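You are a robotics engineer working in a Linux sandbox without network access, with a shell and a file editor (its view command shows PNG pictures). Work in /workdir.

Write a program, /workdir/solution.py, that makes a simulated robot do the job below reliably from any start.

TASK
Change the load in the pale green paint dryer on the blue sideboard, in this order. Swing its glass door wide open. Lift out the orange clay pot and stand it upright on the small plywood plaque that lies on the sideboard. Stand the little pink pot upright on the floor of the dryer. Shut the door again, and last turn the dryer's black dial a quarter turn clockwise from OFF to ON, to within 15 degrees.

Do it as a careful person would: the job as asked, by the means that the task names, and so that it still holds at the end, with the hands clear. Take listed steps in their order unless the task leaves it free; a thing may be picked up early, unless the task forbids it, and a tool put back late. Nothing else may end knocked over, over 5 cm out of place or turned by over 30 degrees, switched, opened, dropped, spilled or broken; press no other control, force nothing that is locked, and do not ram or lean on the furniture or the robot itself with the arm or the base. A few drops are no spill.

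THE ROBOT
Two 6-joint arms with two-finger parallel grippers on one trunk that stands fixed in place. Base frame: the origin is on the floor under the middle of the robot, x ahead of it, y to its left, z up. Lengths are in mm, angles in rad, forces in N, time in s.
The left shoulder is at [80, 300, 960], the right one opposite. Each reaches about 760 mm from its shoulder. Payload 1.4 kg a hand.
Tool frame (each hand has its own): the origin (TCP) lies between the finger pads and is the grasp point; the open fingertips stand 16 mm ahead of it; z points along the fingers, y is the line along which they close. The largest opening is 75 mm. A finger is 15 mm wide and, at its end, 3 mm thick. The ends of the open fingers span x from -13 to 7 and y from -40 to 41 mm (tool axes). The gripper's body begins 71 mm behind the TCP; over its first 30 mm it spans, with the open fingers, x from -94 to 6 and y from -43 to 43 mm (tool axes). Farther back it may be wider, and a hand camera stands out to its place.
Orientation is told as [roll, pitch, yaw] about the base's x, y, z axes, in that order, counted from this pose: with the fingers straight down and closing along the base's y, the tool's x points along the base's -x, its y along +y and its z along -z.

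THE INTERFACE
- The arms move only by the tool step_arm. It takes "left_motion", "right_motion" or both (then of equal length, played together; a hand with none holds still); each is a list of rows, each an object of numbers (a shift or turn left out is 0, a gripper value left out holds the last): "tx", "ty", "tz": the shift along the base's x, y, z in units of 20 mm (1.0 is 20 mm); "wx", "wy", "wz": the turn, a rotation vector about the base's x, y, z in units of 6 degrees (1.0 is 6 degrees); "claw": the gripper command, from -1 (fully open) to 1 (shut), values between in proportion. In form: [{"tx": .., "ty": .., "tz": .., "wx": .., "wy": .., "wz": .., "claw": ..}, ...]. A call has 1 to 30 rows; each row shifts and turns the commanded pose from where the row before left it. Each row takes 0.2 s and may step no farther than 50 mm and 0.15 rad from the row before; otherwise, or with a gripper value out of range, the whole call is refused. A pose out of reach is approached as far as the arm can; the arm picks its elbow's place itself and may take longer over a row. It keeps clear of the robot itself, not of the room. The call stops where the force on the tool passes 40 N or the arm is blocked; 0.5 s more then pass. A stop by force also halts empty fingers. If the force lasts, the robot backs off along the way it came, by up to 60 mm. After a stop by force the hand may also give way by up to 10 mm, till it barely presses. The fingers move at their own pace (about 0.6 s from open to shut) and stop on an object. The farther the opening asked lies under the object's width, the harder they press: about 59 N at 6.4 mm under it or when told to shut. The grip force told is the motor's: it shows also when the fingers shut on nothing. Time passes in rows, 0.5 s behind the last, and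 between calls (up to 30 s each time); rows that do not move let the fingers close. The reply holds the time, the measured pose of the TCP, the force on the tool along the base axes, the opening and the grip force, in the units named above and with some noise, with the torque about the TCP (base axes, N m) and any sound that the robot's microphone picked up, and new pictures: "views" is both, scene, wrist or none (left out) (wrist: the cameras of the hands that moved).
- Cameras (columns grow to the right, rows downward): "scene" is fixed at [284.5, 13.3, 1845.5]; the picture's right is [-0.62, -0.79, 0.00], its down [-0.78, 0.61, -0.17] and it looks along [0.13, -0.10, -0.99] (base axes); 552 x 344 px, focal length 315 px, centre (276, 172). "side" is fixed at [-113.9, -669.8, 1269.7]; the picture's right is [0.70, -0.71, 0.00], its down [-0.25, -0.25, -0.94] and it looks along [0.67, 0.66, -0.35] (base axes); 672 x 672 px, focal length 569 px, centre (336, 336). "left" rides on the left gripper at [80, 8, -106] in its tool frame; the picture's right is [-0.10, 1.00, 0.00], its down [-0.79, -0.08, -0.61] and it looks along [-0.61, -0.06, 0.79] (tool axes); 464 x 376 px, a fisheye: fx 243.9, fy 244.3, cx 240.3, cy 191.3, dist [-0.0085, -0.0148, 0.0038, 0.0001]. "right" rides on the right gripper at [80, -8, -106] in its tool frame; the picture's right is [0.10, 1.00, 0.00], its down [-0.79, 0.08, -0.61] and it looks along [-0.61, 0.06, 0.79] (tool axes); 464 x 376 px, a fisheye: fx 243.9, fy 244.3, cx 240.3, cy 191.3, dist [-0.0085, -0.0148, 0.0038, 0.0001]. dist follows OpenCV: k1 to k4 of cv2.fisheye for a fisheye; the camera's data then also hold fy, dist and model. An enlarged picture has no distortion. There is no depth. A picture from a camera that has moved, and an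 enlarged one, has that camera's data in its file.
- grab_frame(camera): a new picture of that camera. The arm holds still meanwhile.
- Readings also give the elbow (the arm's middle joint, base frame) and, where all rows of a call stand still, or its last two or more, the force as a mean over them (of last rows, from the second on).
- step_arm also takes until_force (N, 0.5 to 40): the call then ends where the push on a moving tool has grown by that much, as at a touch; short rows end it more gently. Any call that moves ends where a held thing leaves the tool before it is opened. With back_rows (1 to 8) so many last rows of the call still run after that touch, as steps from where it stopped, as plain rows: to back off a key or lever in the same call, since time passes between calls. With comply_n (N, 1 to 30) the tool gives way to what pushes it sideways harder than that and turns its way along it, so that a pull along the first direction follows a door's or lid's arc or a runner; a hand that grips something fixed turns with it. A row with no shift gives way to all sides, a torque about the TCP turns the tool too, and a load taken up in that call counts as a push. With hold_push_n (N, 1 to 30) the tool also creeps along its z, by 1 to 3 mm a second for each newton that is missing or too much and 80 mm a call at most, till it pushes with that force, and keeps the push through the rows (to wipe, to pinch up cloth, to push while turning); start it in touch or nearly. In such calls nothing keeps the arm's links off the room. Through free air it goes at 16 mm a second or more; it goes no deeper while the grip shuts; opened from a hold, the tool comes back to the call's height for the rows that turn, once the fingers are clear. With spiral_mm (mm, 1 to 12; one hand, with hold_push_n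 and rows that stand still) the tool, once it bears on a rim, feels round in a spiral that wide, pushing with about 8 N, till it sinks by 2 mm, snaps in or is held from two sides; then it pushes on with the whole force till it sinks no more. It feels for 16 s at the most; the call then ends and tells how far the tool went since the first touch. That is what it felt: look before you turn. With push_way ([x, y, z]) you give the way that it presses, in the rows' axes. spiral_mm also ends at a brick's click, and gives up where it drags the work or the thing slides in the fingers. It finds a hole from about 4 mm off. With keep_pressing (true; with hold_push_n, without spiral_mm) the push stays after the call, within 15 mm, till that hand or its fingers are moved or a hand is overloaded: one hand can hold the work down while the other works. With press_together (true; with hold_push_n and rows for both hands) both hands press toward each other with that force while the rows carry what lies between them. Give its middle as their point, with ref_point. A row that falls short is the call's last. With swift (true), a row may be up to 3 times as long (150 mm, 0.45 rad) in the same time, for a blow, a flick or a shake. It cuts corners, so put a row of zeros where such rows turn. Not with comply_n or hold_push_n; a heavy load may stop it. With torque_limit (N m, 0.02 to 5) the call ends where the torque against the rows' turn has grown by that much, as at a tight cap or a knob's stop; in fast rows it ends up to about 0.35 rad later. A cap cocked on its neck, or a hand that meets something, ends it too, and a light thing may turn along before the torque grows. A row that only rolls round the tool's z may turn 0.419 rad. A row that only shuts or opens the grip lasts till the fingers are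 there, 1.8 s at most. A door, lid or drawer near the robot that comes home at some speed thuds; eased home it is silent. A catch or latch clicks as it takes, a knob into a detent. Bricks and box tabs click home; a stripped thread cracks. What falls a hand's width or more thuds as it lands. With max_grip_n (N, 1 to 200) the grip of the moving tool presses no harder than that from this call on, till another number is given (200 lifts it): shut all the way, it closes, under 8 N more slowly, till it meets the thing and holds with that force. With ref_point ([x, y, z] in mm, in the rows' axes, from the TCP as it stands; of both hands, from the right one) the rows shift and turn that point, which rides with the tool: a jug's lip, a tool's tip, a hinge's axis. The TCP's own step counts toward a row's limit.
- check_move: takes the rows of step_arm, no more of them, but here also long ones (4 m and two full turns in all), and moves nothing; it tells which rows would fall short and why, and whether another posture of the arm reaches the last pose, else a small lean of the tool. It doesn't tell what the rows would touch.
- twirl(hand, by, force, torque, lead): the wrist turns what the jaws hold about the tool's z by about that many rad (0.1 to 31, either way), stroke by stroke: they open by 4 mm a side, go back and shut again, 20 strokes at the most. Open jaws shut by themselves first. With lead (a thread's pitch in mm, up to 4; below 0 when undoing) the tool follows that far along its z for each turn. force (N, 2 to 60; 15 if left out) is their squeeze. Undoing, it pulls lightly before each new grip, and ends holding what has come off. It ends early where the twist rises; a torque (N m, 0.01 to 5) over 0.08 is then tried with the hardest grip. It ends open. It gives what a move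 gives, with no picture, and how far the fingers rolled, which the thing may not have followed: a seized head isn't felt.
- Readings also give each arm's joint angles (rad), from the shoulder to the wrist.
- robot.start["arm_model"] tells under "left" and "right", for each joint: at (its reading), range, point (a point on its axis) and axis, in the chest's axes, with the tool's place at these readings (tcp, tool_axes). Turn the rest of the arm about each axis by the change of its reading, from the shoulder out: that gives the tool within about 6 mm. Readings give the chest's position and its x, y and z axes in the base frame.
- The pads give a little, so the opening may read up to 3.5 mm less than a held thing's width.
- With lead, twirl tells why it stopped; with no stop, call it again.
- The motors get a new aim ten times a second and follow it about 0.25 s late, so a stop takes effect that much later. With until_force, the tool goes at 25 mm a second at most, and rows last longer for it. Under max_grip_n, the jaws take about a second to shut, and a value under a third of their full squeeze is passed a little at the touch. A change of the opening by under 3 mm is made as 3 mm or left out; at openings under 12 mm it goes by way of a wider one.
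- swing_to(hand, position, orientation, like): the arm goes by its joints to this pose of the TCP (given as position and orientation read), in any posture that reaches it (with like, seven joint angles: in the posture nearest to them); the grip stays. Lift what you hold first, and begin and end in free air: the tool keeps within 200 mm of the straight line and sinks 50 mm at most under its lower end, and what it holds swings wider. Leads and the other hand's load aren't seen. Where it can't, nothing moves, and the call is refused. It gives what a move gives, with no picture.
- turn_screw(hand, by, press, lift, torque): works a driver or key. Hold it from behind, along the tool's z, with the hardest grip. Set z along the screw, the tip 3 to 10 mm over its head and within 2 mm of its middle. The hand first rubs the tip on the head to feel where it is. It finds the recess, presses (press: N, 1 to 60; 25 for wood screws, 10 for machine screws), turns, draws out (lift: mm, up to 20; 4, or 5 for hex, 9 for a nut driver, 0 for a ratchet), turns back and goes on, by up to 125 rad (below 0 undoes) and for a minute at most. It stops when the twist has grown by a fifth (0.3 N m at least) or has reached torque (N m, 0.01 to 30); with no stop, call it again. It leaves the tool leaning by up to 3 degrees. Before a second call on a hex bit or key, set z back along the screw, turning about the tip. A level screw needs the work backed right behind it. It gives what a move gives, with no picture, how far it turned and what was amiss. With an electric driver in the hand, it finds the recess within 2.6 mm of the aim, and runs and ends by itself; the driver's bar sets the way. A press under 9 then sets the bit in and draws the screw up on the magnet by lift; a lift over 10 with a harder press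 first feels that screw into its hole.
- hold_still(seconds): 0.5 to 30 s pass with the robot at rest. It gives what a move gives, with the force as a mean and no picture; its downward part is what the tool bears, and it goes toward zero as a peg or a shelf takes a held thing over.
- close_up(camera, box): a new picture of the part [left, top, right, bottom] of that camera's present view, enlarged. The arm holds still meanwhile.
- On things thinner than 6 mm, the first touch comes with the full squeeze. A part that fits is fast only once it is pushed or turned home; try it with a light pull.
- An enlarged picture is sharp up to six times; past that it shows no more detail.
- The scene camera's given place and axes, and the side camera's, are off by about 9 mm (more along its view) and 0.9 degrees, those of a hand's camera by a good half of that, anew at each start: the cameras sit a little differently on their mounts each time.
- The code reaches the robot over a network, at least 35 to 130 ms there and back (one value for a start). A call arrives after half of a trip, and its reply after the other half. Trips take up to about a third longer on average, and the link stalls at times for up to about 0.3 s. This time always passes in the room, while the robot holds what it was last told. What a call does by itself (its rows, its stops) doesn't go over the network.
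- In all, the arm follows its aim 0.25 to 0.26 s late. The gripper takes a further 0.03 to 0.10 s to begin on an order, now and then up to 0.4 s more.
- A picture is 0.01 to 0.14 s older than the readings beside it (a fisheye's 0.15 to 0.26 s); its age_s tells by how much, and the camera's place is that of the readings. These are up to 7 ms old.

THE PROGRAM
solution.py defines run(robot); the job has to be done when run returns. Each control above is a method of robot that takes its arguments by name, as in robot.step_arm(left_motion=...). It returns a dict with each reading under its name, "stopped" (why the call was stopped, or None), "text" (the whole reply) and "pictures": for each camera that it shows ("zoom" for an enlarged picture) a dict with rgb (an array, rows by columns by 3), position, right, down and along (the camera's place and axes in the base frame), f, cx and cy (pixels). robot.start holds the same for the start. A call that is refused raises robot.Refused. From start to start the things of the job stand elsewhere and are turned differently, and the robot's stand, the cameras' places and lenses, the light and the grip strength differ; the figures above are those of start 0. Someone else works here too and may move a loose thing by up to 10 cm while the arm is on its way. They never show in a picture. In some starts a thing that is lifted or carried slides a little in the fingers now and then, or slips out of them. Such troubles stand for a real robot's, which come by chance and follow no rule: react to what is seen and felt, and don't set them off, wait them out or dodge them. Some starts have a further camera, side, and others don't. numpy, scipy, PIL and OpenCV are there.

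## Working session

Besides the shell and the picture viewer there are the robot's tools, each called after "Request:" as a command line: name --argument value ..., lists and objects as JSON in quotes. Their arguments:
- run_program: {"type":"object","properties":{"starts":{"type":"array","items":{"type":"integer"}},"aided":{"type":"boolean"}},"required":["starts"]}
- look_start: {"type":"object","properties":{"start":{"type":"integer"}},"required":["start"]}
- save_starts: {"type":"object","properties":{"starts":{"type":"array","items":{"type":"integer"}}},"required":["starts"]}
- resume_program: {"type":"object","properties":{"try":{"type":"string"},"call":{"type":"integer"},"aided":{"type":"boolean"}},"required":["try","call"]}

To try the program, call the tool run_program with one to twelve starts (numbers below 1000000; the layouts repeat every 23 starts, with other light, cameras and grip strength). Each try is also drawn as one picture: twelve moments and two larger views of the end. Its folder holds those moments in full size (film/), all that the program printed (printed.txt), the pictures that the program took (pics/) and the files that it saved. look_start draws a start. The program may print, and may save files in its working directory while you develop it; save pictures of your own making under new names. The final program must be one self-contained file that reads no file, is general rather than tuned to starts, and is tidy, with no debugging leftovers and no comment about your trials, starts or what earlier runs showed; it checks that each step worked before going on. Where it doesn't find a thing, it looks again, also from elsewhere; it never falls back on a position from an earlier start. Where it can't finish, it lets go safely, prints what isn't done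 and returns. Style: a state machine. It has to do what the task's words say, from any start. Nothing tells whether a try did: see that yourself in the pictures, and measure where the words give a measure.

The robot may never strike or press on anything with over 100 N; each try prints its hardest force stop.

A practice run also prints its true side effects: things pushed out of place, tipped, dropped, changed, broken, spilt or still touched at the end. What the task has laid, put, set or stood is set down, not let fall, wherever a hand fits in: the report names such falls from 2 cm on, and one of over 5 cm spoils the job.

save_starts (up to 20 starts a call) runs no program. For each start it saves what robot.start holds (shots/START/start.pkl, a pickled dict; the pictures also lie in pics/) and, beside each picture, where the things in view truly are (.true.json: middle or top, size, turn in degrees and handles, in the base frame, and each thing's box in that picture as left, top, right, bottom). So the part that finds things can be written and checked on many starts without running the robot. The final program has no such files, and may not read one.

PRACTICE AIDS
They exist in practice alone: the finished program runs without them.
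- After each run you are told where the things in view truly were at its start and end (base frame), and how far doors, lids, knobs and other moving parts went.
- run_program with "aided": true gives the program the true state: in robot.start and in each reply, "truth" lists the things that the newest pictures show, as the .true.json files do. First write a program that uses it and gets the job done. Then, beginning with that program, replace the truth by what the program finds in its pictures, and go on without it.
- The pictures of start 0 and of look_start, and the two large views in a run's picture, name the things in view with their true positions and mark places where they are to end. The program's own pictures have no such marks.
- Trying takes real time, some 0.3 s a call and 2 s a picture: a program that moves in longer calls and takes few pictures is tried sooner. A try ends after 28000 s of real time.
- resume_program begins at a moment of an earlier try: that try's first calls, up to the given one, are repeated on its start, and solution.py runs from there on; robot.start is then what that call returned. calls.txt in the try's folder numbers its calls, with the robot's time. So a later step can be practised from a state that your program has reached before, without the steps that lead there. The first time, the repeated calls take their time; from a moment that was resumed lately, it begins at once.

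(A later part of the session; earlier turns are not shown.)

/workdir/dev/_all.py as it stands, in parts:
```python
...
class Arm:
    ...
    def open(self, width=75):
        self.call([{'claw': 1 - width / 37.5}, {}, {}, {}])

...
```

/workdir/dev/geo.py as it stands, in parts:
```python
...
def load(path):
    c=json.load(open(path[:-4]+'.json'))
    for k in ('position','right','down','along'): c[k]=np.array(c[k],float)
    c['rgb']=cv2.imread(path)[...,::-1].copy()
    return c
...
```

```bash
cd /workdir; cat src/b_pic.py src/c_site.py
```

```text
# ---------------------------------------------------------------- pictures

class Picture:
    """A hand camera's fisheye picture, with the arm's readings beside it."""

    def __init__(self, reply, side):
        shot = reply['pictures'][side]
        self.side, self.reading = side, Reading(reply, side)
        self.rgb = shot['rgb'].astype(np.float32)
        self.focal, self.centre = np.array([shot['f'], shot['fy']]), np.array([shot['cx'], shot['cy']])
        self.lens = np.r_[np.array(shot['dist'])[::-1], 1]
        camera = frame(shot['position'], square([shot['right'], shot['down'], shot['along']]))
        self.mount = inverse(self.reading.pose) @ camera
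        hsv = cv2.cvtColor(cv2.GaussianBlur(self.rgb, (0, 0), .8) / 255, cv2.COLOR_RGB2HSV)
        self.hue, self.saturation, self.value = hsv.transpose(2, 0, 1)
        rows, columns = np.indices(self.hue.shape) + .5
        self.free = np.zeros(self.hue.shape, np.uint8)
        self.free[3:-3, 3:-3] = 1
        self.free[np.hypot(columns - self.centre[0], rows - self.centre[1]) > 238] = 0

    def project(self, points):
        radius = np.hypot(points[..., 0], points[..., 1]) + 1e-9
        angle = np.minimum(np.arctan2(radius, points[..., 2]), 1.6)
        return self.centre + self.focal * points[..., :2] * (angle * np.polyval(self.lens, angle ** 2) / radius)[..., None]

    def rays(self, pixels):
        flat = (pixels - self.centre) / self.focal
        angle = radius = np.linalg.norm(flat, axis=-1, keepdims=True) + 1e-9
        for _ in range(6):
            angle = radius / np.polyval(self.lens, angle ** 2)
        return np.concatenate([np.sin(angle) * flat / radius, np.cos(angle)], -1)

    def hide(self, points, margin):
        """Take a small convex body out of what the picture shows; its points are in the camera's frame."""
        mask = np.zeros_like(self.free)
        cv2.fillConvexPoly(mask, cv2.convexHull(self.project(points).astype(np.int32)), 1)
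        self.free[cv2.dilate(mask, np.ones((2 * margin + 1,) * 2, np.uint8)) > 0] = 0

    def hide_gripper(self, mount):
        finger = np.array([[7, 0, 15], [7, 3, 15], [-6, 0, 16], [-42, 0, -20], [-96, 0, -54], [8, 0, -58], [8, 26, -56], [8, 32, -66]])
        for sign in (-1, 1):
            self.hide(apply(inverse(mount), (finger + Y * self.reading.width / 2) * [1, sign, 1]), 4)
        for left in range(-48, 48, 16):
            self.hide(apply(inverse(mount), [[10, y, z] for y in (left, left + 16) for z in (-57, -130)]), 4)

    def tinted(self, hue, spread, palest, deepest):
        """The mask of the pixels of a colour."""
        near = np.abs((self.hue - hue + 180) % 360 - 180) < spread
        return near & (self.saturation > palest) & (self.saturation < deepest) & (self.value > .08)

    def greenish(self):
        """The mask of the pixels that are greener than the room, whatever the light's colour."""
        smooth = cv2.GaussianBlur(self.rgb, (0, 0), 1.5)
        green = smooth @ GREEN / (smooth @ BRIGHT + 20)
        return (green > np.median(green[self.free > 0]) + .07) & (smooth[..., 0] < 235) & (self.free > 0)

    def fingertips(self):
        """Where the fingertips are in the tool's frame, and where they show against a brighter ground."""
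        tips = np.array([[7, sign * (self.reading.width / 2 + 1.6), 13] for sign in (-1, 1)])
        pixels = []
        for guess in self.project(apply(inverse(self.mount), tips)):
            left, top = (guess - [28, 24]).astype(int)
            grey = cv2.resize(self.rgb[top:top + 56, left:left + 56].mean(2), None, fx=4, fy=4, interpolation=cv2.INTER_CUBIC)
            dark, bright = np.percentile(grey[-40:], 5), np.median(grey[:120])
            labels = ndimage.label(grey < (dark + bright) / 2)[0]
            rows, columns = np.nonzero(labels == np.bincount(labels[-1], minlength=2)[1:].argmax() + 1)
            if bright < 1.5 * dark or not len(rows) or rows.min() == 0 or np.ptp(columns[rows < rows.min() + 24]) > 40:
                return None
            pixels.append([left + (columns[rows < rows.min() + 6].mean() + .5) / 4, top + rows.min() / 4])
        return tips, np.array(pixels)


def blobs(mask, least):
    """The pixels of each patch in a mask that has at least so many, the largest first."""
    labels, count = ndimage.label(mask)
    sizes = np.bincount(labels.ravel())[1:]
    return [np.argwhere(labels == k + 1)[:, ::-1] + .5 for k in np.argsort(-sizes) if sizes[k] >= least]


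def sample(image, pixels):
    places = (pixels - .5).astype(np.float32)
    return cv2.remap(image, places[..., 0], places[..., 1], cv2.INTER_LINEAR, borderMode=cv2.BORDER_REPLICATE)


# ---------------------------------------------------------------- fitting edges

def edge(start, end, inward, colour, spacing=7):
    """Samples along an edge, a row each: place, tangent, the way to its more coloured side, that colour."""
    start, end = np.asarray(start, float), np.asarray(end, float)
    length = np.linalg.norm(end - start)
    count = max(1, int(length / spacing))
    places = start + np.outer((np.arange(count) + 1) / (count + 1), end - start)
    return np.hstack([places, np.tile(np.r_[(end - start) / length, inward, colour], (count, 1))])


Fit = namedtuple('Fit', 'state cover seen found pixels')


class Matcher:
    """Fits the edges of rigid parts to a picture.

    poses(state) gives each part's pose in the camera's frame, edges(state) each part's visible samples.
    A shaded thing's colour begins inset pixels inside its true outline.
    """

    def __init__(self, picture, poses, edges, steps, inset=0):
        self.picture, self.poses, self.edges, self.steps, self.inset = picture, poses, edges, steps, inset

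    def linearise(self, state):
        parts = self.edges(state)

        def pixels(x, columns=None):
            return self.picture.project(np.vstack([apply(pose, part[:, :3] + (part[:, columns] if columns else 0))
                                                   for pose, part in zip(self.poses(x), parts)]))
        places = pixels(state)
        tangents = pixels(state, slice(3, 6)) - places
        normals = tangents[:, ::-1] * [-1, 1] / (np.linalg.norm(tangents, axis=1)[:, None] + 1e-9)
        normals *= np.sign(((pixels(state, slice(6, 9)) - places) * normals).sum(1))[:, None]
        jacobian = np.einsum('nik,ni->nk', slopes(pixels, state, self.steps), normals)
        return places + self.inset * normals, normals, np.vstack(parts)[:, 9:], jacobian

    def contrast(self, places, normals, colours, reach):
        """How steeply each sample's colour rises along its normal, at every half pixel within reach."""
        lines = places[:, None] + np.arange(-reach - 1, reach + 1.1, .5)[:, None] * normals[:, None]
        profile = np.einsum('nkc,nc->nk', sample(self.picture.rgb, lines), colours)
        return (profile[:, 4:] - profile[:, :-4]) / 2 * sample(self.picture.free, lines[:, 2:-2])

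    def search(self, state, cover, reach=40):
        """The best match anywhere within the prior, by a random search that narrows down."""
        places, normals, colours, jacobian = self.linearise(state)
        rise = self.contrast(places, normals, colours, reach)
        peaks = np.tanh(rise / 6) * (rise > 1.5) * (rise == ndimage.maximum_filter1d(rise, 7))
        root = np.linalg.cholesky(cover)
        visible = peaks.any(1)
        if visible.sum() < 6:
            return state
        peaks = peaks[visible]
        shifts, sizes, ways = np.linalg.svd(jacobian[visible] @ root, full_matrices=False)
        count = max(1, (sizes > .2 * np.sqrt(len(peaks))).sum())
        shifts, sizes, ways = shifts[:, :count], sizes[:count], ways[:count]
        random = np.random.default_rng(0)
        tries = random.normal(size=(4000, count)) * 1.3
        for blur in (4, 3, 2.2, 1.6, 1.2, .9):
            field = ndimage.grey_dilation(peaks, structure=-.5 * (np.arange(-12, 13)[None] / (2 * blur)) ** 2).clip(0)
            index = np.rint(2 * (tries * sizes @ shifts.T + reach)).astype(int).clip(0, 4 * reach)
            score = field[np.arange(len(field)), index].sum(1) - .8 * (tries ** 2).sum(1)
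            best = tries[np.argsort(-score)[:40]]
            spread = np.minimum(.7, .45 * blur * np.sqrt(len(peaks)) / sizes)
            tries = np.repeat(best, 40, 0) + random.normal(size=(1600, count)) * spread * random.random((1600, 1))
        return state + root @ ways.T @ best[0]

    def fit(self, prior, cover, noise, start=None):
        state = self.search(prior, cover) if start is None else start
        weight = np.linalg.inv(cover)
        for reach in (5, 4, 3, 2, 2):
            places, normals, colours, jacobian = self.linearise(state)
            rise = self.contrast(places, normals, colours, reach)
            offsets = np.arange(-reach, reach + .1, .5)
            tops = (rise[:, 1:-1] >= rise[:, :-2]) & (rise[:, 1:-1] > rise[:, 2:]) & (rise[:, 1:-1] > 2)
            index = (tops * np.sqrt(rise[:, 1:-1].clip(0)) * np.exp(-(offsets[1:-1] / reach) ** 2)).argmax(1) + 1
            before, top, after = (rise[np.arange(len(rise)), index + k] for k in (-1, 0, 1))
            error = offsets[index] + .25 * (before - after) / np.minimum(before - 2 * top + after, -1e-6)
            seen = sample(self.picture.free, places[:, None])[:, 0] > 0
            usable = tops.any(1) & seen
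            step = np.zeros(len(state))
            for scale in (2, 1.4, 1, 1, 1):
                trust = usable / (1 + ((error - jacobian @ step) / (scale * reach / 2.5)) ** 2) ** 2 / noise ** 2
                information = weight + jacobian.T * trust @ jacobian
                step = np.linalg.solve(information, jacobian.T @ (trust * error) + weight @ (prior - state))
            state = state + step
        return Fit(state, np.linalg.inv(information), seen, usable & (np.abs(error - jacobian @ step) < 1.2), places)


# ---------------------------------------------------------------- the dryer and the sideboard

def swung(angle):
    """The door's pose when it is open by so many degrees."""
    return about(HINGE, -Z * np.radians(angle))


def outline(box, eye, colour, rounding):
    """The samples of the silhouette of a box with rounded edges."""
    edges = []
    for along in range(3):
        i, j = (along + 1) % 3, (along + 2) % 3
        for a, b in np.ndindex(2, 2):
            inward, start, span = np.zeros(3), box[0].copy(), np.eye(3)[along] * np.ptp(box[:, along])
            inward[[i, j]] = 1 - 2 * a, 1 - 2 * b
            start[[i, j]] = box[a, i], box[b, j]
            faces = (eye - start) * inward < 0
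            if faces[i] != faces[j]:
                across = np.cross(span, eye - start)
                start += rounding * (inward - across * np.sign(across @ inward) / np.linalg.norm(across))
                edges.append(edge(start, start + span, inward, colour))
    return np.vstack(edges)


def rectangle(box, x, colours, inward):
    """The samples of a box's right, left, lower and upper edge in a plane across x."""
    (_, right, low), (_, left, high) = box
    ends = [((right, low), (right, high), Y), ((left, low), (left, high), -Y),
            ((right, low), (left, low), Z), ((right, high), (left, high), -Z)]
    return [edge([x, *start], [x, *end], inward * way, colour) for (start, end, way), colour in zip(ends, colours)]


def body_edges(eye, shut):
    box = outline(BODY, eye, GREEN, ROUNDING)
    edges = rectangle(DISPLAY, 0, [GREEN, GREEN, BRIGHT, BRIGHT], -1)
    if shut:
        edges.append(box[(box[:, 0] > 5) | (box[:, 2] > DOOR[1, 2] + 5) | (box[:, 1] < DOOR[0, 1] - 5)])
    else:
        back = np.vstack(rectangle(CAVITY, CAVITY[1, 0], [GREEN + .4 * BRIGHT] * 4, -1))
        mouth = eye + (back[:, :3] - eye) * eye[0] / (eye[0] - CAVITY[1, 0])
        through = ((mouth > CAVITY[0] + 2) & (mouth < CAVITY[1] - 2))[:, 1:].all(1)
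        edges += [box, back[through], *rectangle(CAVITY, 0, [BRIGHT] * 4, -1)[::3]]
    for angle in np.arange(0, 2 * np.pi, np.pi / 8):
        out = np.array([0, np.cos(angle), np.sin(angle)])
        place = DIAL + DIAL_RADIUS * out
        if (eye - place) @ out > 0 and out[2] > -.3:
            edges.append(np.r_[place, np.cross(X, out), out, BRIGHT])
    return np.vstack(edges)


def door_edges(eye, shut):
    """The samples of the door's frame and of its handle, for an eye in the door's frame."""
    near, far = DOOR[:, 0] if eye[0] < DOOR[0, 0] else DOOR[::-1, 0]
    colours = [CREAM if shut else UNTINTED] * 4
    edges = []
    for front, back in zip(rectangle(PANE, near, colours, -1), rectangle(PANE, far, colours, -1)):
        edges.append(front if (front[0, :3] - eye) @ front[0, 6:9] < 0 else back)
    if shut:
        edges += [front for front in rectangle(DOOR, near, colours, 1) if (front[0, :3] - eye) @ front[0, 6:9] < 0]
    frame_edges = np.vstack(edges)
    edges = [frame_edges[~behind(eye, frame_edges[:, :3], HANDLE)]]
    if eye[0] < DOOR[0, 0]:
        middle, radius = BAR.mean(0) * [1, 1, 0], np.ptp(BAR[:, 0]) / 2
        out = np.cross(Z, eye - middle) / np.linalg.norm((eye - middle)[:2])
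        edges += [edge(*(middle + way * radius + np.outer(BAR[:, 2], Z)), way, BRIGHT, 5) for way in (out, -out)]
    return np.vstack(edges)


class Belief:
    """A Kalman filter over the site's place, the sideboard's edges, the door's angle and the arms' errors."""
    SITE, FRONT, BACK, END, ANGLE = slice(0, 4), 4, 5, 6, 7
    OFFSETS = {'left': slice(8, 14), 'right': slice(20, 26)}
    MOUNT = {'left': slice(14, 20), 'right': slice(26, 32)}

    def __init__(self, start):
        self.chains = {side: Chain(start, side) for side in self.OFFSETS}
        self.joints = {side: Reading(start, side).joints for side in self.OFFSETS}
        arm = [.035] * 6 + [3, 3, 7] + [.009] * 3
        spread = np.array([300, 300, 200, .2, 40, 80, 80, .3] + arm + arm)
        self.state, self.cover = np.zeros(32), np.diag(spread ** 2)
        self.state[[self.FRONT, self.BACK, self.END]] = -100, 350, 200
        self.steps = np.array([.1, .1, .1, 1e-4, .1, .1, .1, .02] + 2 * ([1e-4] * 6 + [.1] * 3 + [1e-4] * 3))

    def site(self, state=None):
        x = (self.state if state is None else state)[self.SITE]
        return frame(x[:3], turn(Z * x[3]))

    def tool(self, side, reading, state=None):
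        """The tool's true pose in the site frame."""
        state, chain = self.state if state is None else state, self.chains[side]
        error = chain.forward(reading.joints + state[self.OFFSETS[side]]) @ inverse(chain.forward(reading.joints))
        return inverse(self.site(state)) @ error @ reading.pose

    def mount(self, picture, state=None):
        error = (self.state if state is None else state)[self.MOUNT[picture.side]]
        return picture.mount @ frame(error[:3], turn(error[3:]))

    def camera(self, picture, state=None):
        return self.tool(picture.side, picture.reading, state) @ self.mount(picture, state)

    def update(self, miss, noise, start=None):
        """Take in a measurement, given as what a state misses it by; tells the largest miss that is left."""
        state = self.state if start is None else start
        for _ in range(4):
            jacobian = slopes(miss, state, self.steps)
            gain = self.cover @ jacobian.T @ np.linalg.inv(jacobian @ self.cover @ jacobian.T + noise ** 2 * np.eye(len(jacobian)))
            state = self.state - gain @ (miss(state) + jacobian @ (self.state - state))
        if np.abs(miss(state)).max() > 4 * noise:
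            return False
        self.state, self.cover = state, self.cover - gain @ jacobian @ self.cover
        return True

    def loosen(self, index, spread):
        self.cover[index, index] += np.diag(np.square(spread)) if np.ndim(spread) else spread ** 2

    def calibrate(self, picture):
        """Find how the camera sits on its hand from where it sees the fingertips."""
        found = picture.fingertips()
        return found is not None and self.update(
            lambda x: (picture.project(apply(inverse(self.mount(picture, x)), found[0])) - found[1]).ravel(), .4)

    def spot(self, picture):
        """Find the dryer roughly, by the extent of the largest green patch."""
        picture.hide_gripper(self.mount(picture))
        patches = blobs(ndimage.binary_dilation(ndimage.binary_opening(picture.greenish()), iterations=6), 2500)
        if not patches:
            return False
        ways = np.array([[np.cos(a), np.sin(a)] for a in np.arange(0, 2 * np.pi, np.pi / 4)])
        extent = (patches[0] @ ways.T).max(0) - [6, 4] * 4
        corners = np.array([[BODY[i, 0], BODY[j, 1], BODY[k, 2]] for i, j, k in np.ndindex(2, 2, 2)])
        distance = picture.focal[1] * np.ptp(BODY[:, 2]) / (extent[2] + extent[6]) + BODY[1, 0] / 2
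        start = self.state.copy()
        start[:3] = apply(picture.reading.pose @ picture.mount, distance * picture.rays(patches[0].mean(0))) - BODY.mean(0)
        if not self.state[:3].any():
            self.state = start
        return self.update(lambda x: (picture.project(apply(inverse(self.camera(picture, x)), corners)) @ ways.T).max(0) - extent, 6, start)

    def parts(self, state):
        return [np.eye(4), swung(state[self.ANGLE]), frame(X * state[self.FRONT]), frame(X * state[self.BACK]),
                frame(Y * state[self.END])]

    def visible(self, eye, state, sideboard):
        front, back, end, angle = state[[self.FRONT, self.BACK, self.END, self.ANGLE]]
        poses = self.parts(state)
        to_door = inverse(poses[1])
        parts = [body_edges(eye, angle < 25), door_edges(apply(to_door, eye), angle < 25),
                 np.vstack([edge([0, end, z], [0, -700, z], Z, BRIGHT, 15) for z in (0, -SLAB)]),
                 edge([0, end, 0], [0, -700, 0], -X, BLUE, 15), edge([front, 0, 0], [back, 0, 0], -Y, BLUE, 15)]
        for k in (0, 2, 3, 4):
            points = apply(poses[k], parts[k][:, :3])
            hidden = np.any([behind(apply(to_door, eye), apply(to_door, points), box) for box in (HANDLE, DOOR + [[-2], [2]])], 0)
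            if k:
                hidden |= behind(eye, points, BODY + [[-10], [10]]) | (not sideboard)
            parts[k] = parts[k][~hidden]
        return parts

    def observe(self, picture, sideboard=True):
        """Correct the filter by the edges in a picture; tells whether they matched."""
        side = picture.side
        travel = np.abs(picture.reading.joints - self.joints[side])
        self.joints[side] = picture.reading.joints
        self.loosen(self.OFFSETS[side], np.full(6, .002 + .008 * min(1, travel.max())))
        picture.hide_gripper(self.mount(picture))

        def poses(state):
            view = inverse(self.camera(picture, state))
            return [view @ pose for pose in self.parts(state)]
        matcher = Matcher(picture, poses, lambda state: self.visible(self.camera(picture, state)[:3, 3], state, sideboard), self.steps)
        fit = picture.fit = matcher.fit(self.state, self.cover, 1.5)
        if fit.found.sum() < max(30, .5 * fit.seen.sum()):
            return False
        self.state, self.cover = fit.state, (fit.cover + fit.cover.T) / 2
        return True
```

```bash
cd /workdir; cat src/d_things.py src/e_arm.py src/z_dev.py
```

```text
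# ---------------------------------------------------------------- the loose things

def scan(picture, view, thing, places, yaws):
    """The places and yaws at which a thing's colour best fills its shape and stays out of its surroundings."""
    tint = picture.tinted(*thing.tint).astype(np.float32) * picture.free
    inside, outside = thing.probes()
    poses = np.array([view @ frame(place, turn(Z * yaw)) for place, yaw in zip(places, yaws)])
    pixels = picture.project(np.vstack([inside, outside]) @ poses[:, :3, :3].transpose(0, 2, 1) + poses[:, None, :3, 3])
    hits, seen = sample(tint, pixels), sample(picture.free, pixels)
    k = len(inside)
    score = hits[:, :k].sum(1) / (.8 * seen[:, :k].sum(1) + .2 * k) - hits[:, k:].sum(1) / (seen[:, k:].sum(1) + 1)
    best = []
    while score.max() > .3 and len(best) < 3:
        best.append((places[score.argmax()], yaws[score.argmax()]))
        score[np.linalg.norm(places - best[-1][0], axis=1) < 50] = 0
    return best


def tinted_places(picture, view, thing, places, height):
    columns, rows = picture.project(apply(view, places + Z * height)).T
    mask = ndimage.binary_dilation(picture.tinted(*thing.tint) & (picture.free > 0), iterations=2)
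    return places[ndimage.map_coordinates(mask, [rows, columns], order=0)]


def grid(low, high, height):
    xs, ys = np.meshgrid(*(np.arange(a, b + 1, 5.) for a, b in zip(low, high)))
    return np.c_[xs.ravel(), ys.ravel(), np.full(xs.size, height)]


def convincing(fit, share):
    return fit.seen.mean() > .35 and fit.found.sum() > share * fit.seen.sum()


class Pot:
    """A flower pot: a cone under a straight rim band. Its frame stands in the middle of its foot."""

    def __init__(self, name, sizes, tint, colour):
        self.name, self.tint, self.colour = name, tint, np.array(colour)
        self.foot, self.neck, self.radius, self.band, self.height = sizes
        self.place = None

    def hull(self):
        ring = np.array([[np.cos(a), np.sin(a), 0] for a in np.arange(0, 2 * np.pi, np.pi / 8)])
        return np.vstack([ring * self.foot, ring * self.radius + Z * self.band, ring * self.radius + Z * self.height])

    def probes(self):
        """Points that show inside and outside the pot when it is seen along x."""
        levels = [(self.foot, .1), ((self.foot + self.neck) / 2, .4), (self.radius, .87)]
        inside = [[0, k * (radius - 3), z * self.height] for radius, z in levels for k in (-1, -.5, 0, .5, 1)]
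        outside = [[0, k * (radius + 6), z * self.height] for radius, z in levels for k in (-1, 1)]
        return (np.array(inside + [[3 - self.foot, 0, 2], [0, 0, self.height - 3]]),
                np.array(outside + [[-self.foot - 4, 0, -4], [self.radius, 0, self.height + 12]]))

    def edges(self, eye):
        """The samples of the silhouette, for an eye in the pot's frame."""
        bearing, distance = np.arctan2(eye[1], eye[0]), np.hypot(*eye[:2])

        def out(angle):
            return np.array([np.cos(bearing + angle), np.sin(bearing + angle), 0])
        rows = []
        for sign in (-1, 1):
            way = out(sign * np.arccos((self.foot + (self.neck - self.foot) * eye[2] / self.band) / distance))
            top = .9 * self.band - self.radius * .45 * max(0, eye[2] - self.band) / distance
            rows.append(edge(way * self.foot, way * np.interp(top, [0, self.band], [self.foot, self.neck]) + Z * top, -way, self.colour, 3))
            way = out(sign * np.arccos(self.radius / distance))
            rows.append(edge(way * self.radius + Z * self.band, way * self.radius + Z * self.height, -way, self.colour, 3))
        for angle in np.linspace(-1.05, 1.05, 13):
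            for radius, z, far, inward in ((self.foot, 0, eye[2] < 0, Z), (self.radius, self.height, eye[2] > self.height, -Z)):
                way = out(angle + np.pi * far)
                rows.append(np.r_[way * radius + Z * z, np.cross(Z, way), inward, self.colour])
        return np.vstack(rows)

    def fit(self, picture, view, place, spread):
        """Fit the pot's place and lean, near a guess."""
        def poses(state):
            return [view @ frame(state[:3], turn([*state[3:], 0]))]
        matcher = Matcher(picture, poses, lambda state: [self.edges(inverse(poses(state)[0])[:3, 3])], [.1, .1, .1, 1e-3, 1e-3], .65)
        return matcher.fit(np.r_[place, 0, 0], np.diag(np.square(spread)), 1.)

    def find(self, picture, view, places):
        """Where the pot stands upright on or near one of the places, or None."""
        places = tinted_places(picture, view, self, places, self.height / 2)
        if len(places):
            rays = places - inverse(view)[:3, 3]
            for place, _ in scan(picture, view, self, places, np.arctan2(rays[:, 1], rays[:, 0])):
                fit = self.last = self.fit(picture, view, place, [8, 8, 1.5, .01, .01])
                if convincing(fit, .62):
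                    return fit.state[:3]
        return None


class Plaque:
    """The plywood plaque: a board with one pointed end. Its frame lies in the middle of its top."""
    name, tint, colour, height = 'plaque', (46, 20, .14, .62), np.array([.7, .3, -.8]), 6
    CORNERS = np.array([[-43, -30, 0], [37, -30, 0], [49, 0, 0], [37, 30, 0], [-43, 30, 0]], float)

    def __init__(self):
        self.place = None

    def probes(self):
        rim = np.vstack([np.linspace(a, b, 3, endpoint=False) for a, b in zip(self.CORNERS, np.roll(self.CORNERS, -1, 0))])
        return np.vstack([rim * .85, rim[::3] * .4]), rim * 1.35 - Z * 4

    def edges(self, eye):
        rows = []
        for start, end in zip(self.CORNERS, np.roll(self.CORNERS, -1, 0)):
            inward = np.cross(Z, end - start) / np.linalg.norm(end - start)
            drop = Z * self.height * ((eye - start) @ inward < 0)
            rows.append(edge(start - drop, end - drop, inward, self.colour, 5))
        return np.vstack(rows)

    def find(self, picture, view, places):
        """Where the middle of the plaque's top is, on or near one of the places, or None."""
        rays = inverse(view)[:3, 3] - places
        places = tinted_places(picture, view, self, places[rays[:, 2] > .2 * np.linalg.norm(rays, axis=1)], 0)
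        if not len(places):
            return None
        places = places[np.linspace(0, len(places) - 1, min(len(places), 1200)).astype(int)]
        yaws = np.arange(0, 2 * np.pi, np.pi / 12)

        def poses(state):
            return [view @ frame(state[:3], turn(Z * state[3]))]
        matcher = Matcher(picture, poses, lambda state: [self.edges(inverse(poses(state)[0])[:3, 3])], [.1, .1, .1, 1e-3], .3)
        for place, yaw in scan(picture, view, self, np.repeat(places, len(yaws), 0), np.tile(yaws, len(places))):
            fits = [matcher.fit(np.r_[place, yaw + flip], np.diag(np.square([8, 8, 1.5, .2])), 1.) for flip in (0, np.pi)]
            fit = self.last = max(fits, key=lambda fit: fit.found.sum())
            if convincing(fit, .6):
                return fit.state[:3]
        return None


def clay_pot():
    return Pot('orange pot', (18.6, 29, 33, 42, 56.4), (24, 13, .58, 1), [.9, -1.1, -.1])


def pink_pot():
    return Pot('pink pot', (13.6, 21.2, 23.9, 30, 40.4), (345, 24, .22, .72), [1, -1.4, .4])


# ---------------------------------------------------------------- the arms

def blend(start, end, pace):
    """The poses of a straight way, at most pace mm and a matching turn apart."""
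    step = gap(start, end)
    count = int(max(np.linalg.norm(step[:3]) / pace, np.linalg.norm(step[3:]) / min(.1, pace / 200))) + 1
    return [moved(start, step * (k + 1) / count) for k in range(count)]


def shifted(pose, shift):
    return frame(shift) @ pose


def backed(pose, distance):
    """A tool pose drawn back level by so many mm."""
    ahead = pose[:3, 2] * [1, 1, 0]
    return shifted(pose, -distance * ahead / np.linalg.norm(ahead))


class Arm:
    """Moves one tool to true poses in the site frame."""

    def __init__(self, robot, side, belief):
        self.robot, self.side, self.belief, self.chain = robot, side, belief, belief.chains[side]
        self.reading = Reading(robot.start, side)
        self.command = self.reading.pose
        self.stopped = None

    @property
    def pose(self):
        return self.belief.tool(self.side, self.reading)

    def joints_for(self, pose, near=None):
        return self.chain.solve(self.belief.site() @ pose, self.reading.joints if near is None else near,
                                self.belief.state[Belief.OFFSETS[self.side]])

    def call(self, rows, views='none', **options):
        reply = self.robot.step_arm(**{self.side + '_motion': rows}, views=views, **options)
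        self.reading, self.stopped = Reading(reply, self.side), reply['stopped']
        if self.stopped or any('out of reach' in key for key in reply):
            self.command = self.reading.pose
        return reply

    def drive(self, commands, **options):
        """Send poses as the readings count them; ends early where the arm is stopped."""
        rows = []
        for goal in commands:
            for command in blend(self.command, goal, 45):
                step = gap(self.command, command)
                rows.append(dict(zip(('tx', 'ty', 'tz', 'wx', 'wy', 'wz'), np.r_[step[:3] / 20, np.degrees(step[3:]) / 6].tolist())))
                self.command = command
        rows.append({})
        for first in range(0, len(rows), 30):
            self.call(rows[first:first + 30], **options)
            if self.stopped:
                break

    def follow(self, poses, **options):
        joints, commands = None, []
        for pose in poses:
            joints = self.joints_for(pose, joints)
            if joints is None:
                raise Trouble(f'the {self.side} hand cannot reach {pose[:3, 3].round()}')
            commands.append(self.chain.forward(joints))
        self.drive(commands, **options)

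    def move(self, pose, pace=25):
        self.follow(blend(self.pose, pose, pace))
        if self.stopped:
            raise Trouble(f'the {self.side} hand was stopped: {self.stopped}')

    def settle(self, pose, tolerance=1.2):
        """Make up for the joints' friction and sag until the tool rests at a pose."""
        site = self.belief.site()
        for _ in range(5):
            error = gap(site @ self.pose, site @ pose)
            if np.linalg.norm(error[:3]) < tolerance and np.linalg.norm(error[3:]) < .025:
                return
            command = moved(self.command, error)
            if np.linalg.norm(gap(moved(self.reading.pose, error), command)[:3]) > 18:
                return
            self.drive(blend(self.command, command, 8))

    def reach(self, pose, pace=12):
        self.move(pose, pace)
        self.settle(pose)

    def open(self, width=75):
        self.call([{'claw': 1 - width / 37.5}, {}, {}, {}])

    def close(self, force):
        self.call([{'claw': 1}, {}, {}, {}, {}], max_grip_n=force)
        return self.reading.width

    def picture(self):
        return Picture(self.call([{}], views='wrist'), self.side)


# ---- development only
import pickle, time
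class Rec:
    def __init__(s, robot):
        s.r = robot; s.start = robot.start; s.Refused = robot.Refused; s.log = [('start', {}, robot.start, '')]; s.tag = ''; s.notes = []
    def __getattr__(s, name):
        def f(**k):
            r = getattr(s.r, name)(**k); s.log.append((name, k, dict(r), s.tag)); s.last = r
            snd = [l for l in r['text'].split('\n') if any(w in l.lower() for w in ('sound', 'heard', 'stopped', 'reach', 'short'))]
            if snd: print('   #', len(s.log) - 1, snd)
            return r
        return f
    def save(s):
        pickle.dump(s.log, open('log.pkl', 'wb'))
np.set_printoptions(precision=1, suppress=True, linewidth=190)
```

```bash
cd /workdir; cat dev/x2.py dev/lib.py dev/mk.sh dev/t11.py dev/gather.py dev/v4.py
```

```text
def run(robot):
    rec=Rec(robot)
    try: test(rec)
    except Trouble as e: print('TROUBLE',e)
    finally: rec.save()
def test(robot):
    B=Belief(robot.start); L,R=Arm(robot,'left',B),Arm(robot,'right',B)
    T={t['name']:t for t in robot.start['truth']}; O=np.array(T['dryer dial']['pivot'])+[0,130,-80]
    def true(n): t=T[n]; return np.r_[np.array(t['centre'][:2])-O[:2],t['foot_top_z'][0]-800]
    def look(a,tag,show=None):
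        robot.tag=tag; p=a.picture(); b=a.pose; ok=B.observe(p); g=gap(b,a.pose); robot.tag=''
        T.update({t['name']:t for t in robot.last['truth']})
        if show or not ok: print(tag,ok,p.fit.found.sum(),p.fit.seen.sum(),'at',a.pose[:3,3],'w',a.reading.width,'F',a.reading.force,(true(show),T[show]['tilt']) if show else '')
    for a,sg in((L,1),(R,-1)):
        a.drive(blend(a.command,aim([330,220*sg,1000],-18*sg,16),30)); robot.tag='survey'; p=a.picture(); robot.tag=''
        B.calibrate(p),B.spot(p),B.observe(p,False) if sg>0 else '',B.observe(p)
    L.open(45)
    L.move(aim([-150,-30,140],-15,25)); look(L,'near')
    def arc(a): return aim(apply(swung(a),GRIP),-15-a*.28,18)
    G=arc(0)
    L.move(backed(G,45)); look(L,'pre')
    L.reach(G); L.close(20)
    L.follow([arc(a) for a in np.r_[1:10,10:107:3]]); B.state[7]=104; B.loosen(7,3.); look(L,'arc')
    L.open(45); L.move(backed(arc(105),50),12); look(L,'back')
    L.move(shifted(L.pose,[0,0,170])); L.open(); L.move(aim([-130,20,270],-12,35))
    L.move(aim([-110,30,100],-12,30)); look(L,'front')
    def pick(a,n,yaw,pitch,h,back,up):
        G=aim(true(n)+[0,0,h],yaw,pitch); a.move(shifted(backed(G,back),[0,0,up])); look(a,'pre '+n,n)
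        G=aim(true(n)+[0,0,h],yaw,pitch); a.reach(shifted(backed(G,50),[0,0,up/2])); look(a,'pre2 '+n)
        G=aim(true(n)+[0,0,h],yaw,pitch); a.reach(G,8); look(a,'at '+n,n); a.close(15); a.reach(shifted(G,[0,0,8]),4); look(a,'held '+n,n)
    def put(a,n,to,yaw,pitch,h,up):
        G=aim(np.add(to,[0,0,h]),yaw,pitch); a.reach(shifted(G,[0,0,up])); look(a,'above '+n,n); a.reach(G,4); look(a,'down '+n,n); a.open(); a.move(backed(G,70),10); look(a,'put '+n,n)
    C,P,Q='spare clay pot','painted mini pot','spare plaque'; ST=[-52,-20,0]
    pick(L,C,-12,27,29,90,10); L.move(aim([-52,0,58],-12,27),10); put(L,C,ST,-12,27,29,12)
    L.move(aim([-180,100,270],-12,35))
    R.move(aim([-160,-120,130],20,40)); look(R,'right')
    pick(R,C,20,42,36,80,30); R.move(shifted(R.pose,[0,0,50]),10); look(R,'high',C)
    R.move(aim(np.r_[true(Q)[:2],100],0,42),12); look(R,'over',C); put(R,C,true(Q)+[0,0,6],0,42,36,20)
    R.move(shifted(R.pose,[0,0,70]))
    pt=40 if true(P)[0]+O[0]<680 else 33
    R.move(aim(true(P)+[-120,-30,110],15,pt)); look(R,'see pink'); R.open(66)
    pick(R,P,15,pt,24,80,40); R.move(shifted(R.pose,[0,0,10]),10); R.move(aim([-55,R.pose[1,3],45],15,pt),10); put(R,P,ST,15,pt,24,20)
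    R.move(aim([-200,-250,200],15,30))
    L.move(aim([-130,20,110],-12,30)); look(L,'front')
    pick(L,P,-12,30,24,80,20); L.reach(aim([-52,-5,55],-12,30),8); put(L,P,[45,5,20],-12,30,24,9)
    L.move(aim([-110,30,100],-12,30)); L.move(aim([-130,20,270],-12,35)); L.open(45)
    a0=B.state[7]; G=arc(a0); L.move(shifted(backed(G,50),[0,0,170])); L.move(backed(G,50)); look(L,'back'); a0=B.state[7]; L.reach(arc(a0)); print('w',L.close(20))
    L.follow([arc(a) for a in np.r_[a0:9:-3,8:-1.1:-1]]); B.state[7]=0; B.loosen(7,2.); look(L,'shut',P); print([t['now'] for t in robot.last['truth'] if t['name']=='dryer door'])
    L.open(45); L.move(backed(G:=arc(0),60),10); look(L,'shut2'); L.move(aim([-250,150,220],-15,20))
    G=aim(DIAL-[25,0,-3],0,20); R.open(35); R.move(backed(G,60)); look(R,'dial1'); R.reach(backed(G,25)); look(R,'dial2'); R.reach(G,6); look(R,'dial3'); print('w',R.close(20))
    for a in (30,60,90,98):
        R.follow([about(DIAL,X*np.radians(b))@G for b in np.arange(a-30 if a<95 else 90,a+1,4 if a<95 else 2)[1:]]+[about(DIAL,X*np.radians(a))@G]); look(R,f'turn{a}')
        print(a,R.reading.force,R.reading.width,robot.last['right_wrist_torque'],[t['now'] for t in robot.last['truth'] if t['name']=='dryer dial'],np.degrees(gap(G,R.pose)[3:]))
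    R.open(35); R.move(shifted(R.pose,[-50,0,0]),10); R.move(backed(G,60)); look(R,'dial4')
import glob,pickle,sys,time,json
src=''.join(open(f).read() for f in sorted(glob.glob('/workdir/src/[a-y]_*.py')))
open('/workdir/dev/_all.py','w').write(src)
from _all import *
from mont import mont
np.set_printoptions(precision=1,suppress=True,linewidth=190)
def draw(pic,fits=None,s=1.5,text=''):
    im=pic.rgb[...,::-1].copy(); im[pic.free==0]=im[pic.free==0]*.7+[60,20,20]
    im=cv2.resize(im.clip(0,255).astype(np.uint8),None,fx=s,fy=s,interpolation=cv2.INTER_CUBIC)
    for f in fits or [pic.fit]:
        for u,v,i in zip(f.pixels,f.seen,f.found):
            if v: cv2.circle(im,tuple(((u*s-.5)*16).astype(int)),16,(0,255,0) if i else (0,0,255),-1,cv2.LINE_AA,4)
    im=im[::-1,::-1].copy(); cv2.putText(im,text,(3,14),0,.5,(0,255,255),1); return im
#!/bin/bash
cd /workdir; cat src/[a-y]_*.py src/z_dev.py dev/$1 > solution.py; python -c "import solution"
from lib import *
L=pickle.load(open('looks.pkl','rb')); ims=[]; E={}
for a in L:
    t,h,T,O=a['tag'],a['side'],a['T'],a['O']
    p=Picture(a['r'],h); p.hide_gripper(a['M']); V=inverse(a['C']); line=f"{a['src']} {t} {h}"; fits=[]
    for th,n in ((pink_pot(),'painted mini pot'),(Plaque(),'spare plaque'),(clay_pot(),'spare clay pot')):
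        if n not in T: continue
        q=T[n]; isq=n=='spare plaque'; tr=np.r_[np.array(q['centre'][:2])-O[:2],q['foot_top_z'][isq]-800]
        if isq: y=np.radians(q['yaw']); tr-=[3*np.cos(y),3*np.sin(y),0]
        if np.linalg.norm(tr-a['C'][:3,3])>380 or (n=='spare clay pot' and a['angle']<90) or (isq and a['C'][2,3]<50): continue
        f=th.find(p,V,grid(tr[:2]-120,tr[:2]+120,tr[2]))
        if hasattr(th,'last'): fits.append(th.last)
        if f is not None: E.setdefault((th.name,t.split()[0],h),[]).append(np.r_[f-tr,100*th.last.found.sum()/th.last.seen.sum()])
        if f is None or np.abs(f-tr).max()>5: print(line,th.name,None if f is None else f-tr,(int(th.last.found.sum()),int(th.last.seen.sum()),th.last.state[:3]-tr) if hasattr(th,'last') else '')
for k,v in sorted(E.items()): print(*k,len(v),np.mean(v,0),np.std(v,0))
from rep import *
L=[]
def add(src,tag,p,B,T,O,r):
    c=r['pictures'][p.side]; keep={k:v for k,v in r.items() if k.startswith(p.side)}; keep['pictures']={p.side:c}
    L.append(dict(src=src,tag=tag,side=p.side,r=keep,C=B.camera(p),M=B.mount(p),T=dict(T),O=O,angle=B.state[7],tool=B.tool(p.side,p.reading)))
for s in range(12):
    D=pickle.load(open(f'../runs/006_start{s}/out.pkl','rb')); O=D[0][1]; B=Belief(D[0][2]); T={t['name']:t for t in D[0][2]['truth']}
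    for t,h,r in D[1:]:
        p=Picture(r,h)
        if t=='half': continue
        if t=='survey':
            B.calibrate(p); B.spot(p)
            if h=='left': B.observe(p,False)
        if B.observe(p): add(f'006_{s}',t,p,B,T,O,r)
for run in sys.argv[1:]:
    run,_,upto=run.partition(':')
    for k,tag,p,B,ok,T,O,r in replay(run,int(upto or 1e9)):
        if not ok: print(run,k,tag,p.fit.found.sum(),p.fit.seen.sum())
        add(run,tag,p,B,T,O,r)
pickle.dump(L,open('looks.pkl','wb')); print(len(L))
from lib import *
log=pickle.load(open(f'../runs/{sys.argv[1]}/log.pkl','rb')); ims=[]
want=sys.argv[3:]
for k,(n,a,r,tag) in enumerate(log[1:],1):
    for h,c in r['pictures'].items():
        if not want or tag in want:
            im=c['rgb'][...,::-1]; im=(im[::-1,::-1] if h in('left','right') else im).copy(); im=cv2.resize(im,None,fx=1.3,fy=1.3,interpolation=cv2.INTER_CUBIC); cv2.putText(im,f'{k} {tag} {h}',(3,14),0,.5,(0,255,255),1); ims.append(im)
mont(ims,'a.png',int(sys.argv[2]))
```

View /workdir/start0/pics/000_side.png

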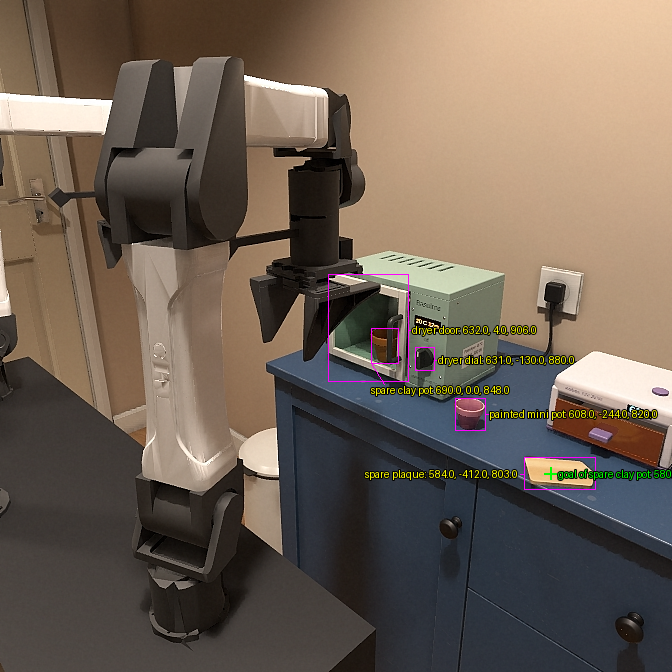

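```bash
cd /workdir/dev; cat rep.py lay.py; python - <<'E'
import pickle
log=pickle.load(open('../runs/009_start0/log.pkl','rb'))
print([(k,t) for k,(n,a,r,t) in enumerate(log) if t])
for t in log[0][2]['truth']: print({k:v for k,v in t.items() if k not in('box','boxes')})
E
```

```text
from lib import *
def replay(run,upto=1e9):
    log=pickle.load(open(f'../runs/{run}/log.pkl','rb')); B=Belief(log[0][2]); T={t['name']:t for t in log[0][2]['truth']}; O=np.array(T['dryer dial']['pivot'])+[0,130,-80]; first=True
    for k,(n,a,r,tag) in enumerate(log[1:],1):
        if k>upto: break
        for h in r['pictures']:
            if h not in('left','right'): continue
            p=Picture(r,h); now={t['name']:t for t in r['truth']}; T.update(now)
            if abs(T['dryer door']['now']-B.state[7])>3: B.state[7]=T['dryer door']['now']; B.loosen(7,1.)
            if tag=='survey':
                B.calibrate(p); B.spot(p)
                if first: B.observe(p,False)
                first=False
            ok=B.observe(p)
            yield k,tag,p,B,ok,now,O,r
import json,glob,pickle,numpy as np
for s in range(23):
    T={}
    for f in glob.glob(f'shots/{s}/pics/*.true.json'):
        for t in json.load(open(f))['things']: T[t['name']]=t
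    d=pickle.load(open(f'shots/{s}/start.pkl','rb'))
    dr=T['dryer door']; 
    print(s,list(d['pictures']),'piv',dr['pivot'],'h',dr['handles'][0],'dial',T['dryer dial']['pivot'],T['dryer dial']['axis'])
    print('    clay',T.get('spare clay pot',{}).get('centre'),T.get('spare clay pot',{}).get('size'),'pink',T['painted mini pot']['centre'],T['painted mini pot']['size'],'plq',T['spare plaque']['centre'],T['spare plaque']['yaw'],T['spare plaque']['size'], [k for k in T if k not in('dryer door','dryer dial','spare clay pot','painted mini pot','spare plaque')])
    print('    L',d['left_position'],'R',d['right_position'],'chest',d['chest position'],d['chest axes'][0],'scene',d['pictures']['scene']['position'],d['pictures']['scene']['f'],d['pictures']['scene']['rgb'].shape)
[(2, 'survey'), (4, 'survey'), (7, 'near'), (9, 'pre'), (15, 'arc'), (18, 'back'), (23, 'front'), (25, 'pre spare clay pot'), (29, 'pre2 spare clay pot'), (33, 'at spare clay pot'), (38, 'held spare clay pot'), (45, 'above spare clay pot'), (52, 'down spare clay pot'), (55, 'put spare clay pot'), (58, 'right'), (60, 'pre spare clay pot'), (64, 'pre2 spare clay pot'), (68, 'at spare clay pot'), (73, 'held spare clay pot'), (75, 'high'), (78, 'over'), (85, 'above spare clay pot'), (89, 'down spare clay pot'), (92, 'put spare clay pot'), (95, 'see pink'), (98, 'pre painted mini pot'), (105, 'pre2 painted mini pot'), (108, 'at painted mini pot'), (115, 'held painted mini pot'), (124, 'above painted mini pot'), (127, 'down painted mini pot'), (130, 'put painted mini pot'), (133, 'front'), (135, 'pre painted mini pot'), (139, 'pre2 painted mini pot'), (142, 'at painted mini pot'), (148, 'held painted mini pot'), (157, 'above painted mini pot'), (161, 'down painted mini pot'), (164, 'put painted mini pot'), (170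, 'back'), (180, 'shut'), (183, 'shut2'), (187, 'dial1'), (190, 'dial2'), (193, 'dial3'), (196, 'turn30'), (198, 'turn60'), (200, 'turn90'), (202, 'turn98')]
{'name': 'dryer door', 'centre': [632.0, 4.0, 906.0], 'handles': [[600.0, -80.0, 905.0]], 'moves': 'turns', 'axis': [0.0, 0.0, -1.0], 'pivot': [634.0, 111.0, 900.0], 'now': 0.0, 'shut_open': [0.0, 110.0]}
{'name': 'spare clay pot', 'centre': [690.0, 0.0, 848.0], 'size': [66.0, 66.0, 56.0], 'yaw': 90.0, 'tilt': 0, 'foot_top_z': [820.0, 876.0]}
{'name': 'spare plaque', 'centre': [584.0, -412.0, 803.0], 'size': [92.0, 60.0, 6.0], 'yaw': -54.0, 'tilt': 0, 'foot_top_z': [800.0, 806.0]}
{'name': 'painted mini pot', 'centre': [608.0, -244.0, 820.0], 'size': [47.0, 47.0, 40.0], 'yaw': 17.0, 'tilt': 0, 'foot_top_z': [800.0, 840.0]}
{'name': 'dryer dial', 'centre': [631.0, -130.0, 880.0], 'handles': [[624.0, -130.0, 880.0]], 'moves': 'turns', 'axis': [1.0, 0.0, 0.0], 'pivot': [640.0, -130.0, 880.0], 'now': 0.0, 'shut_open': [0.0, 90.0]}
```

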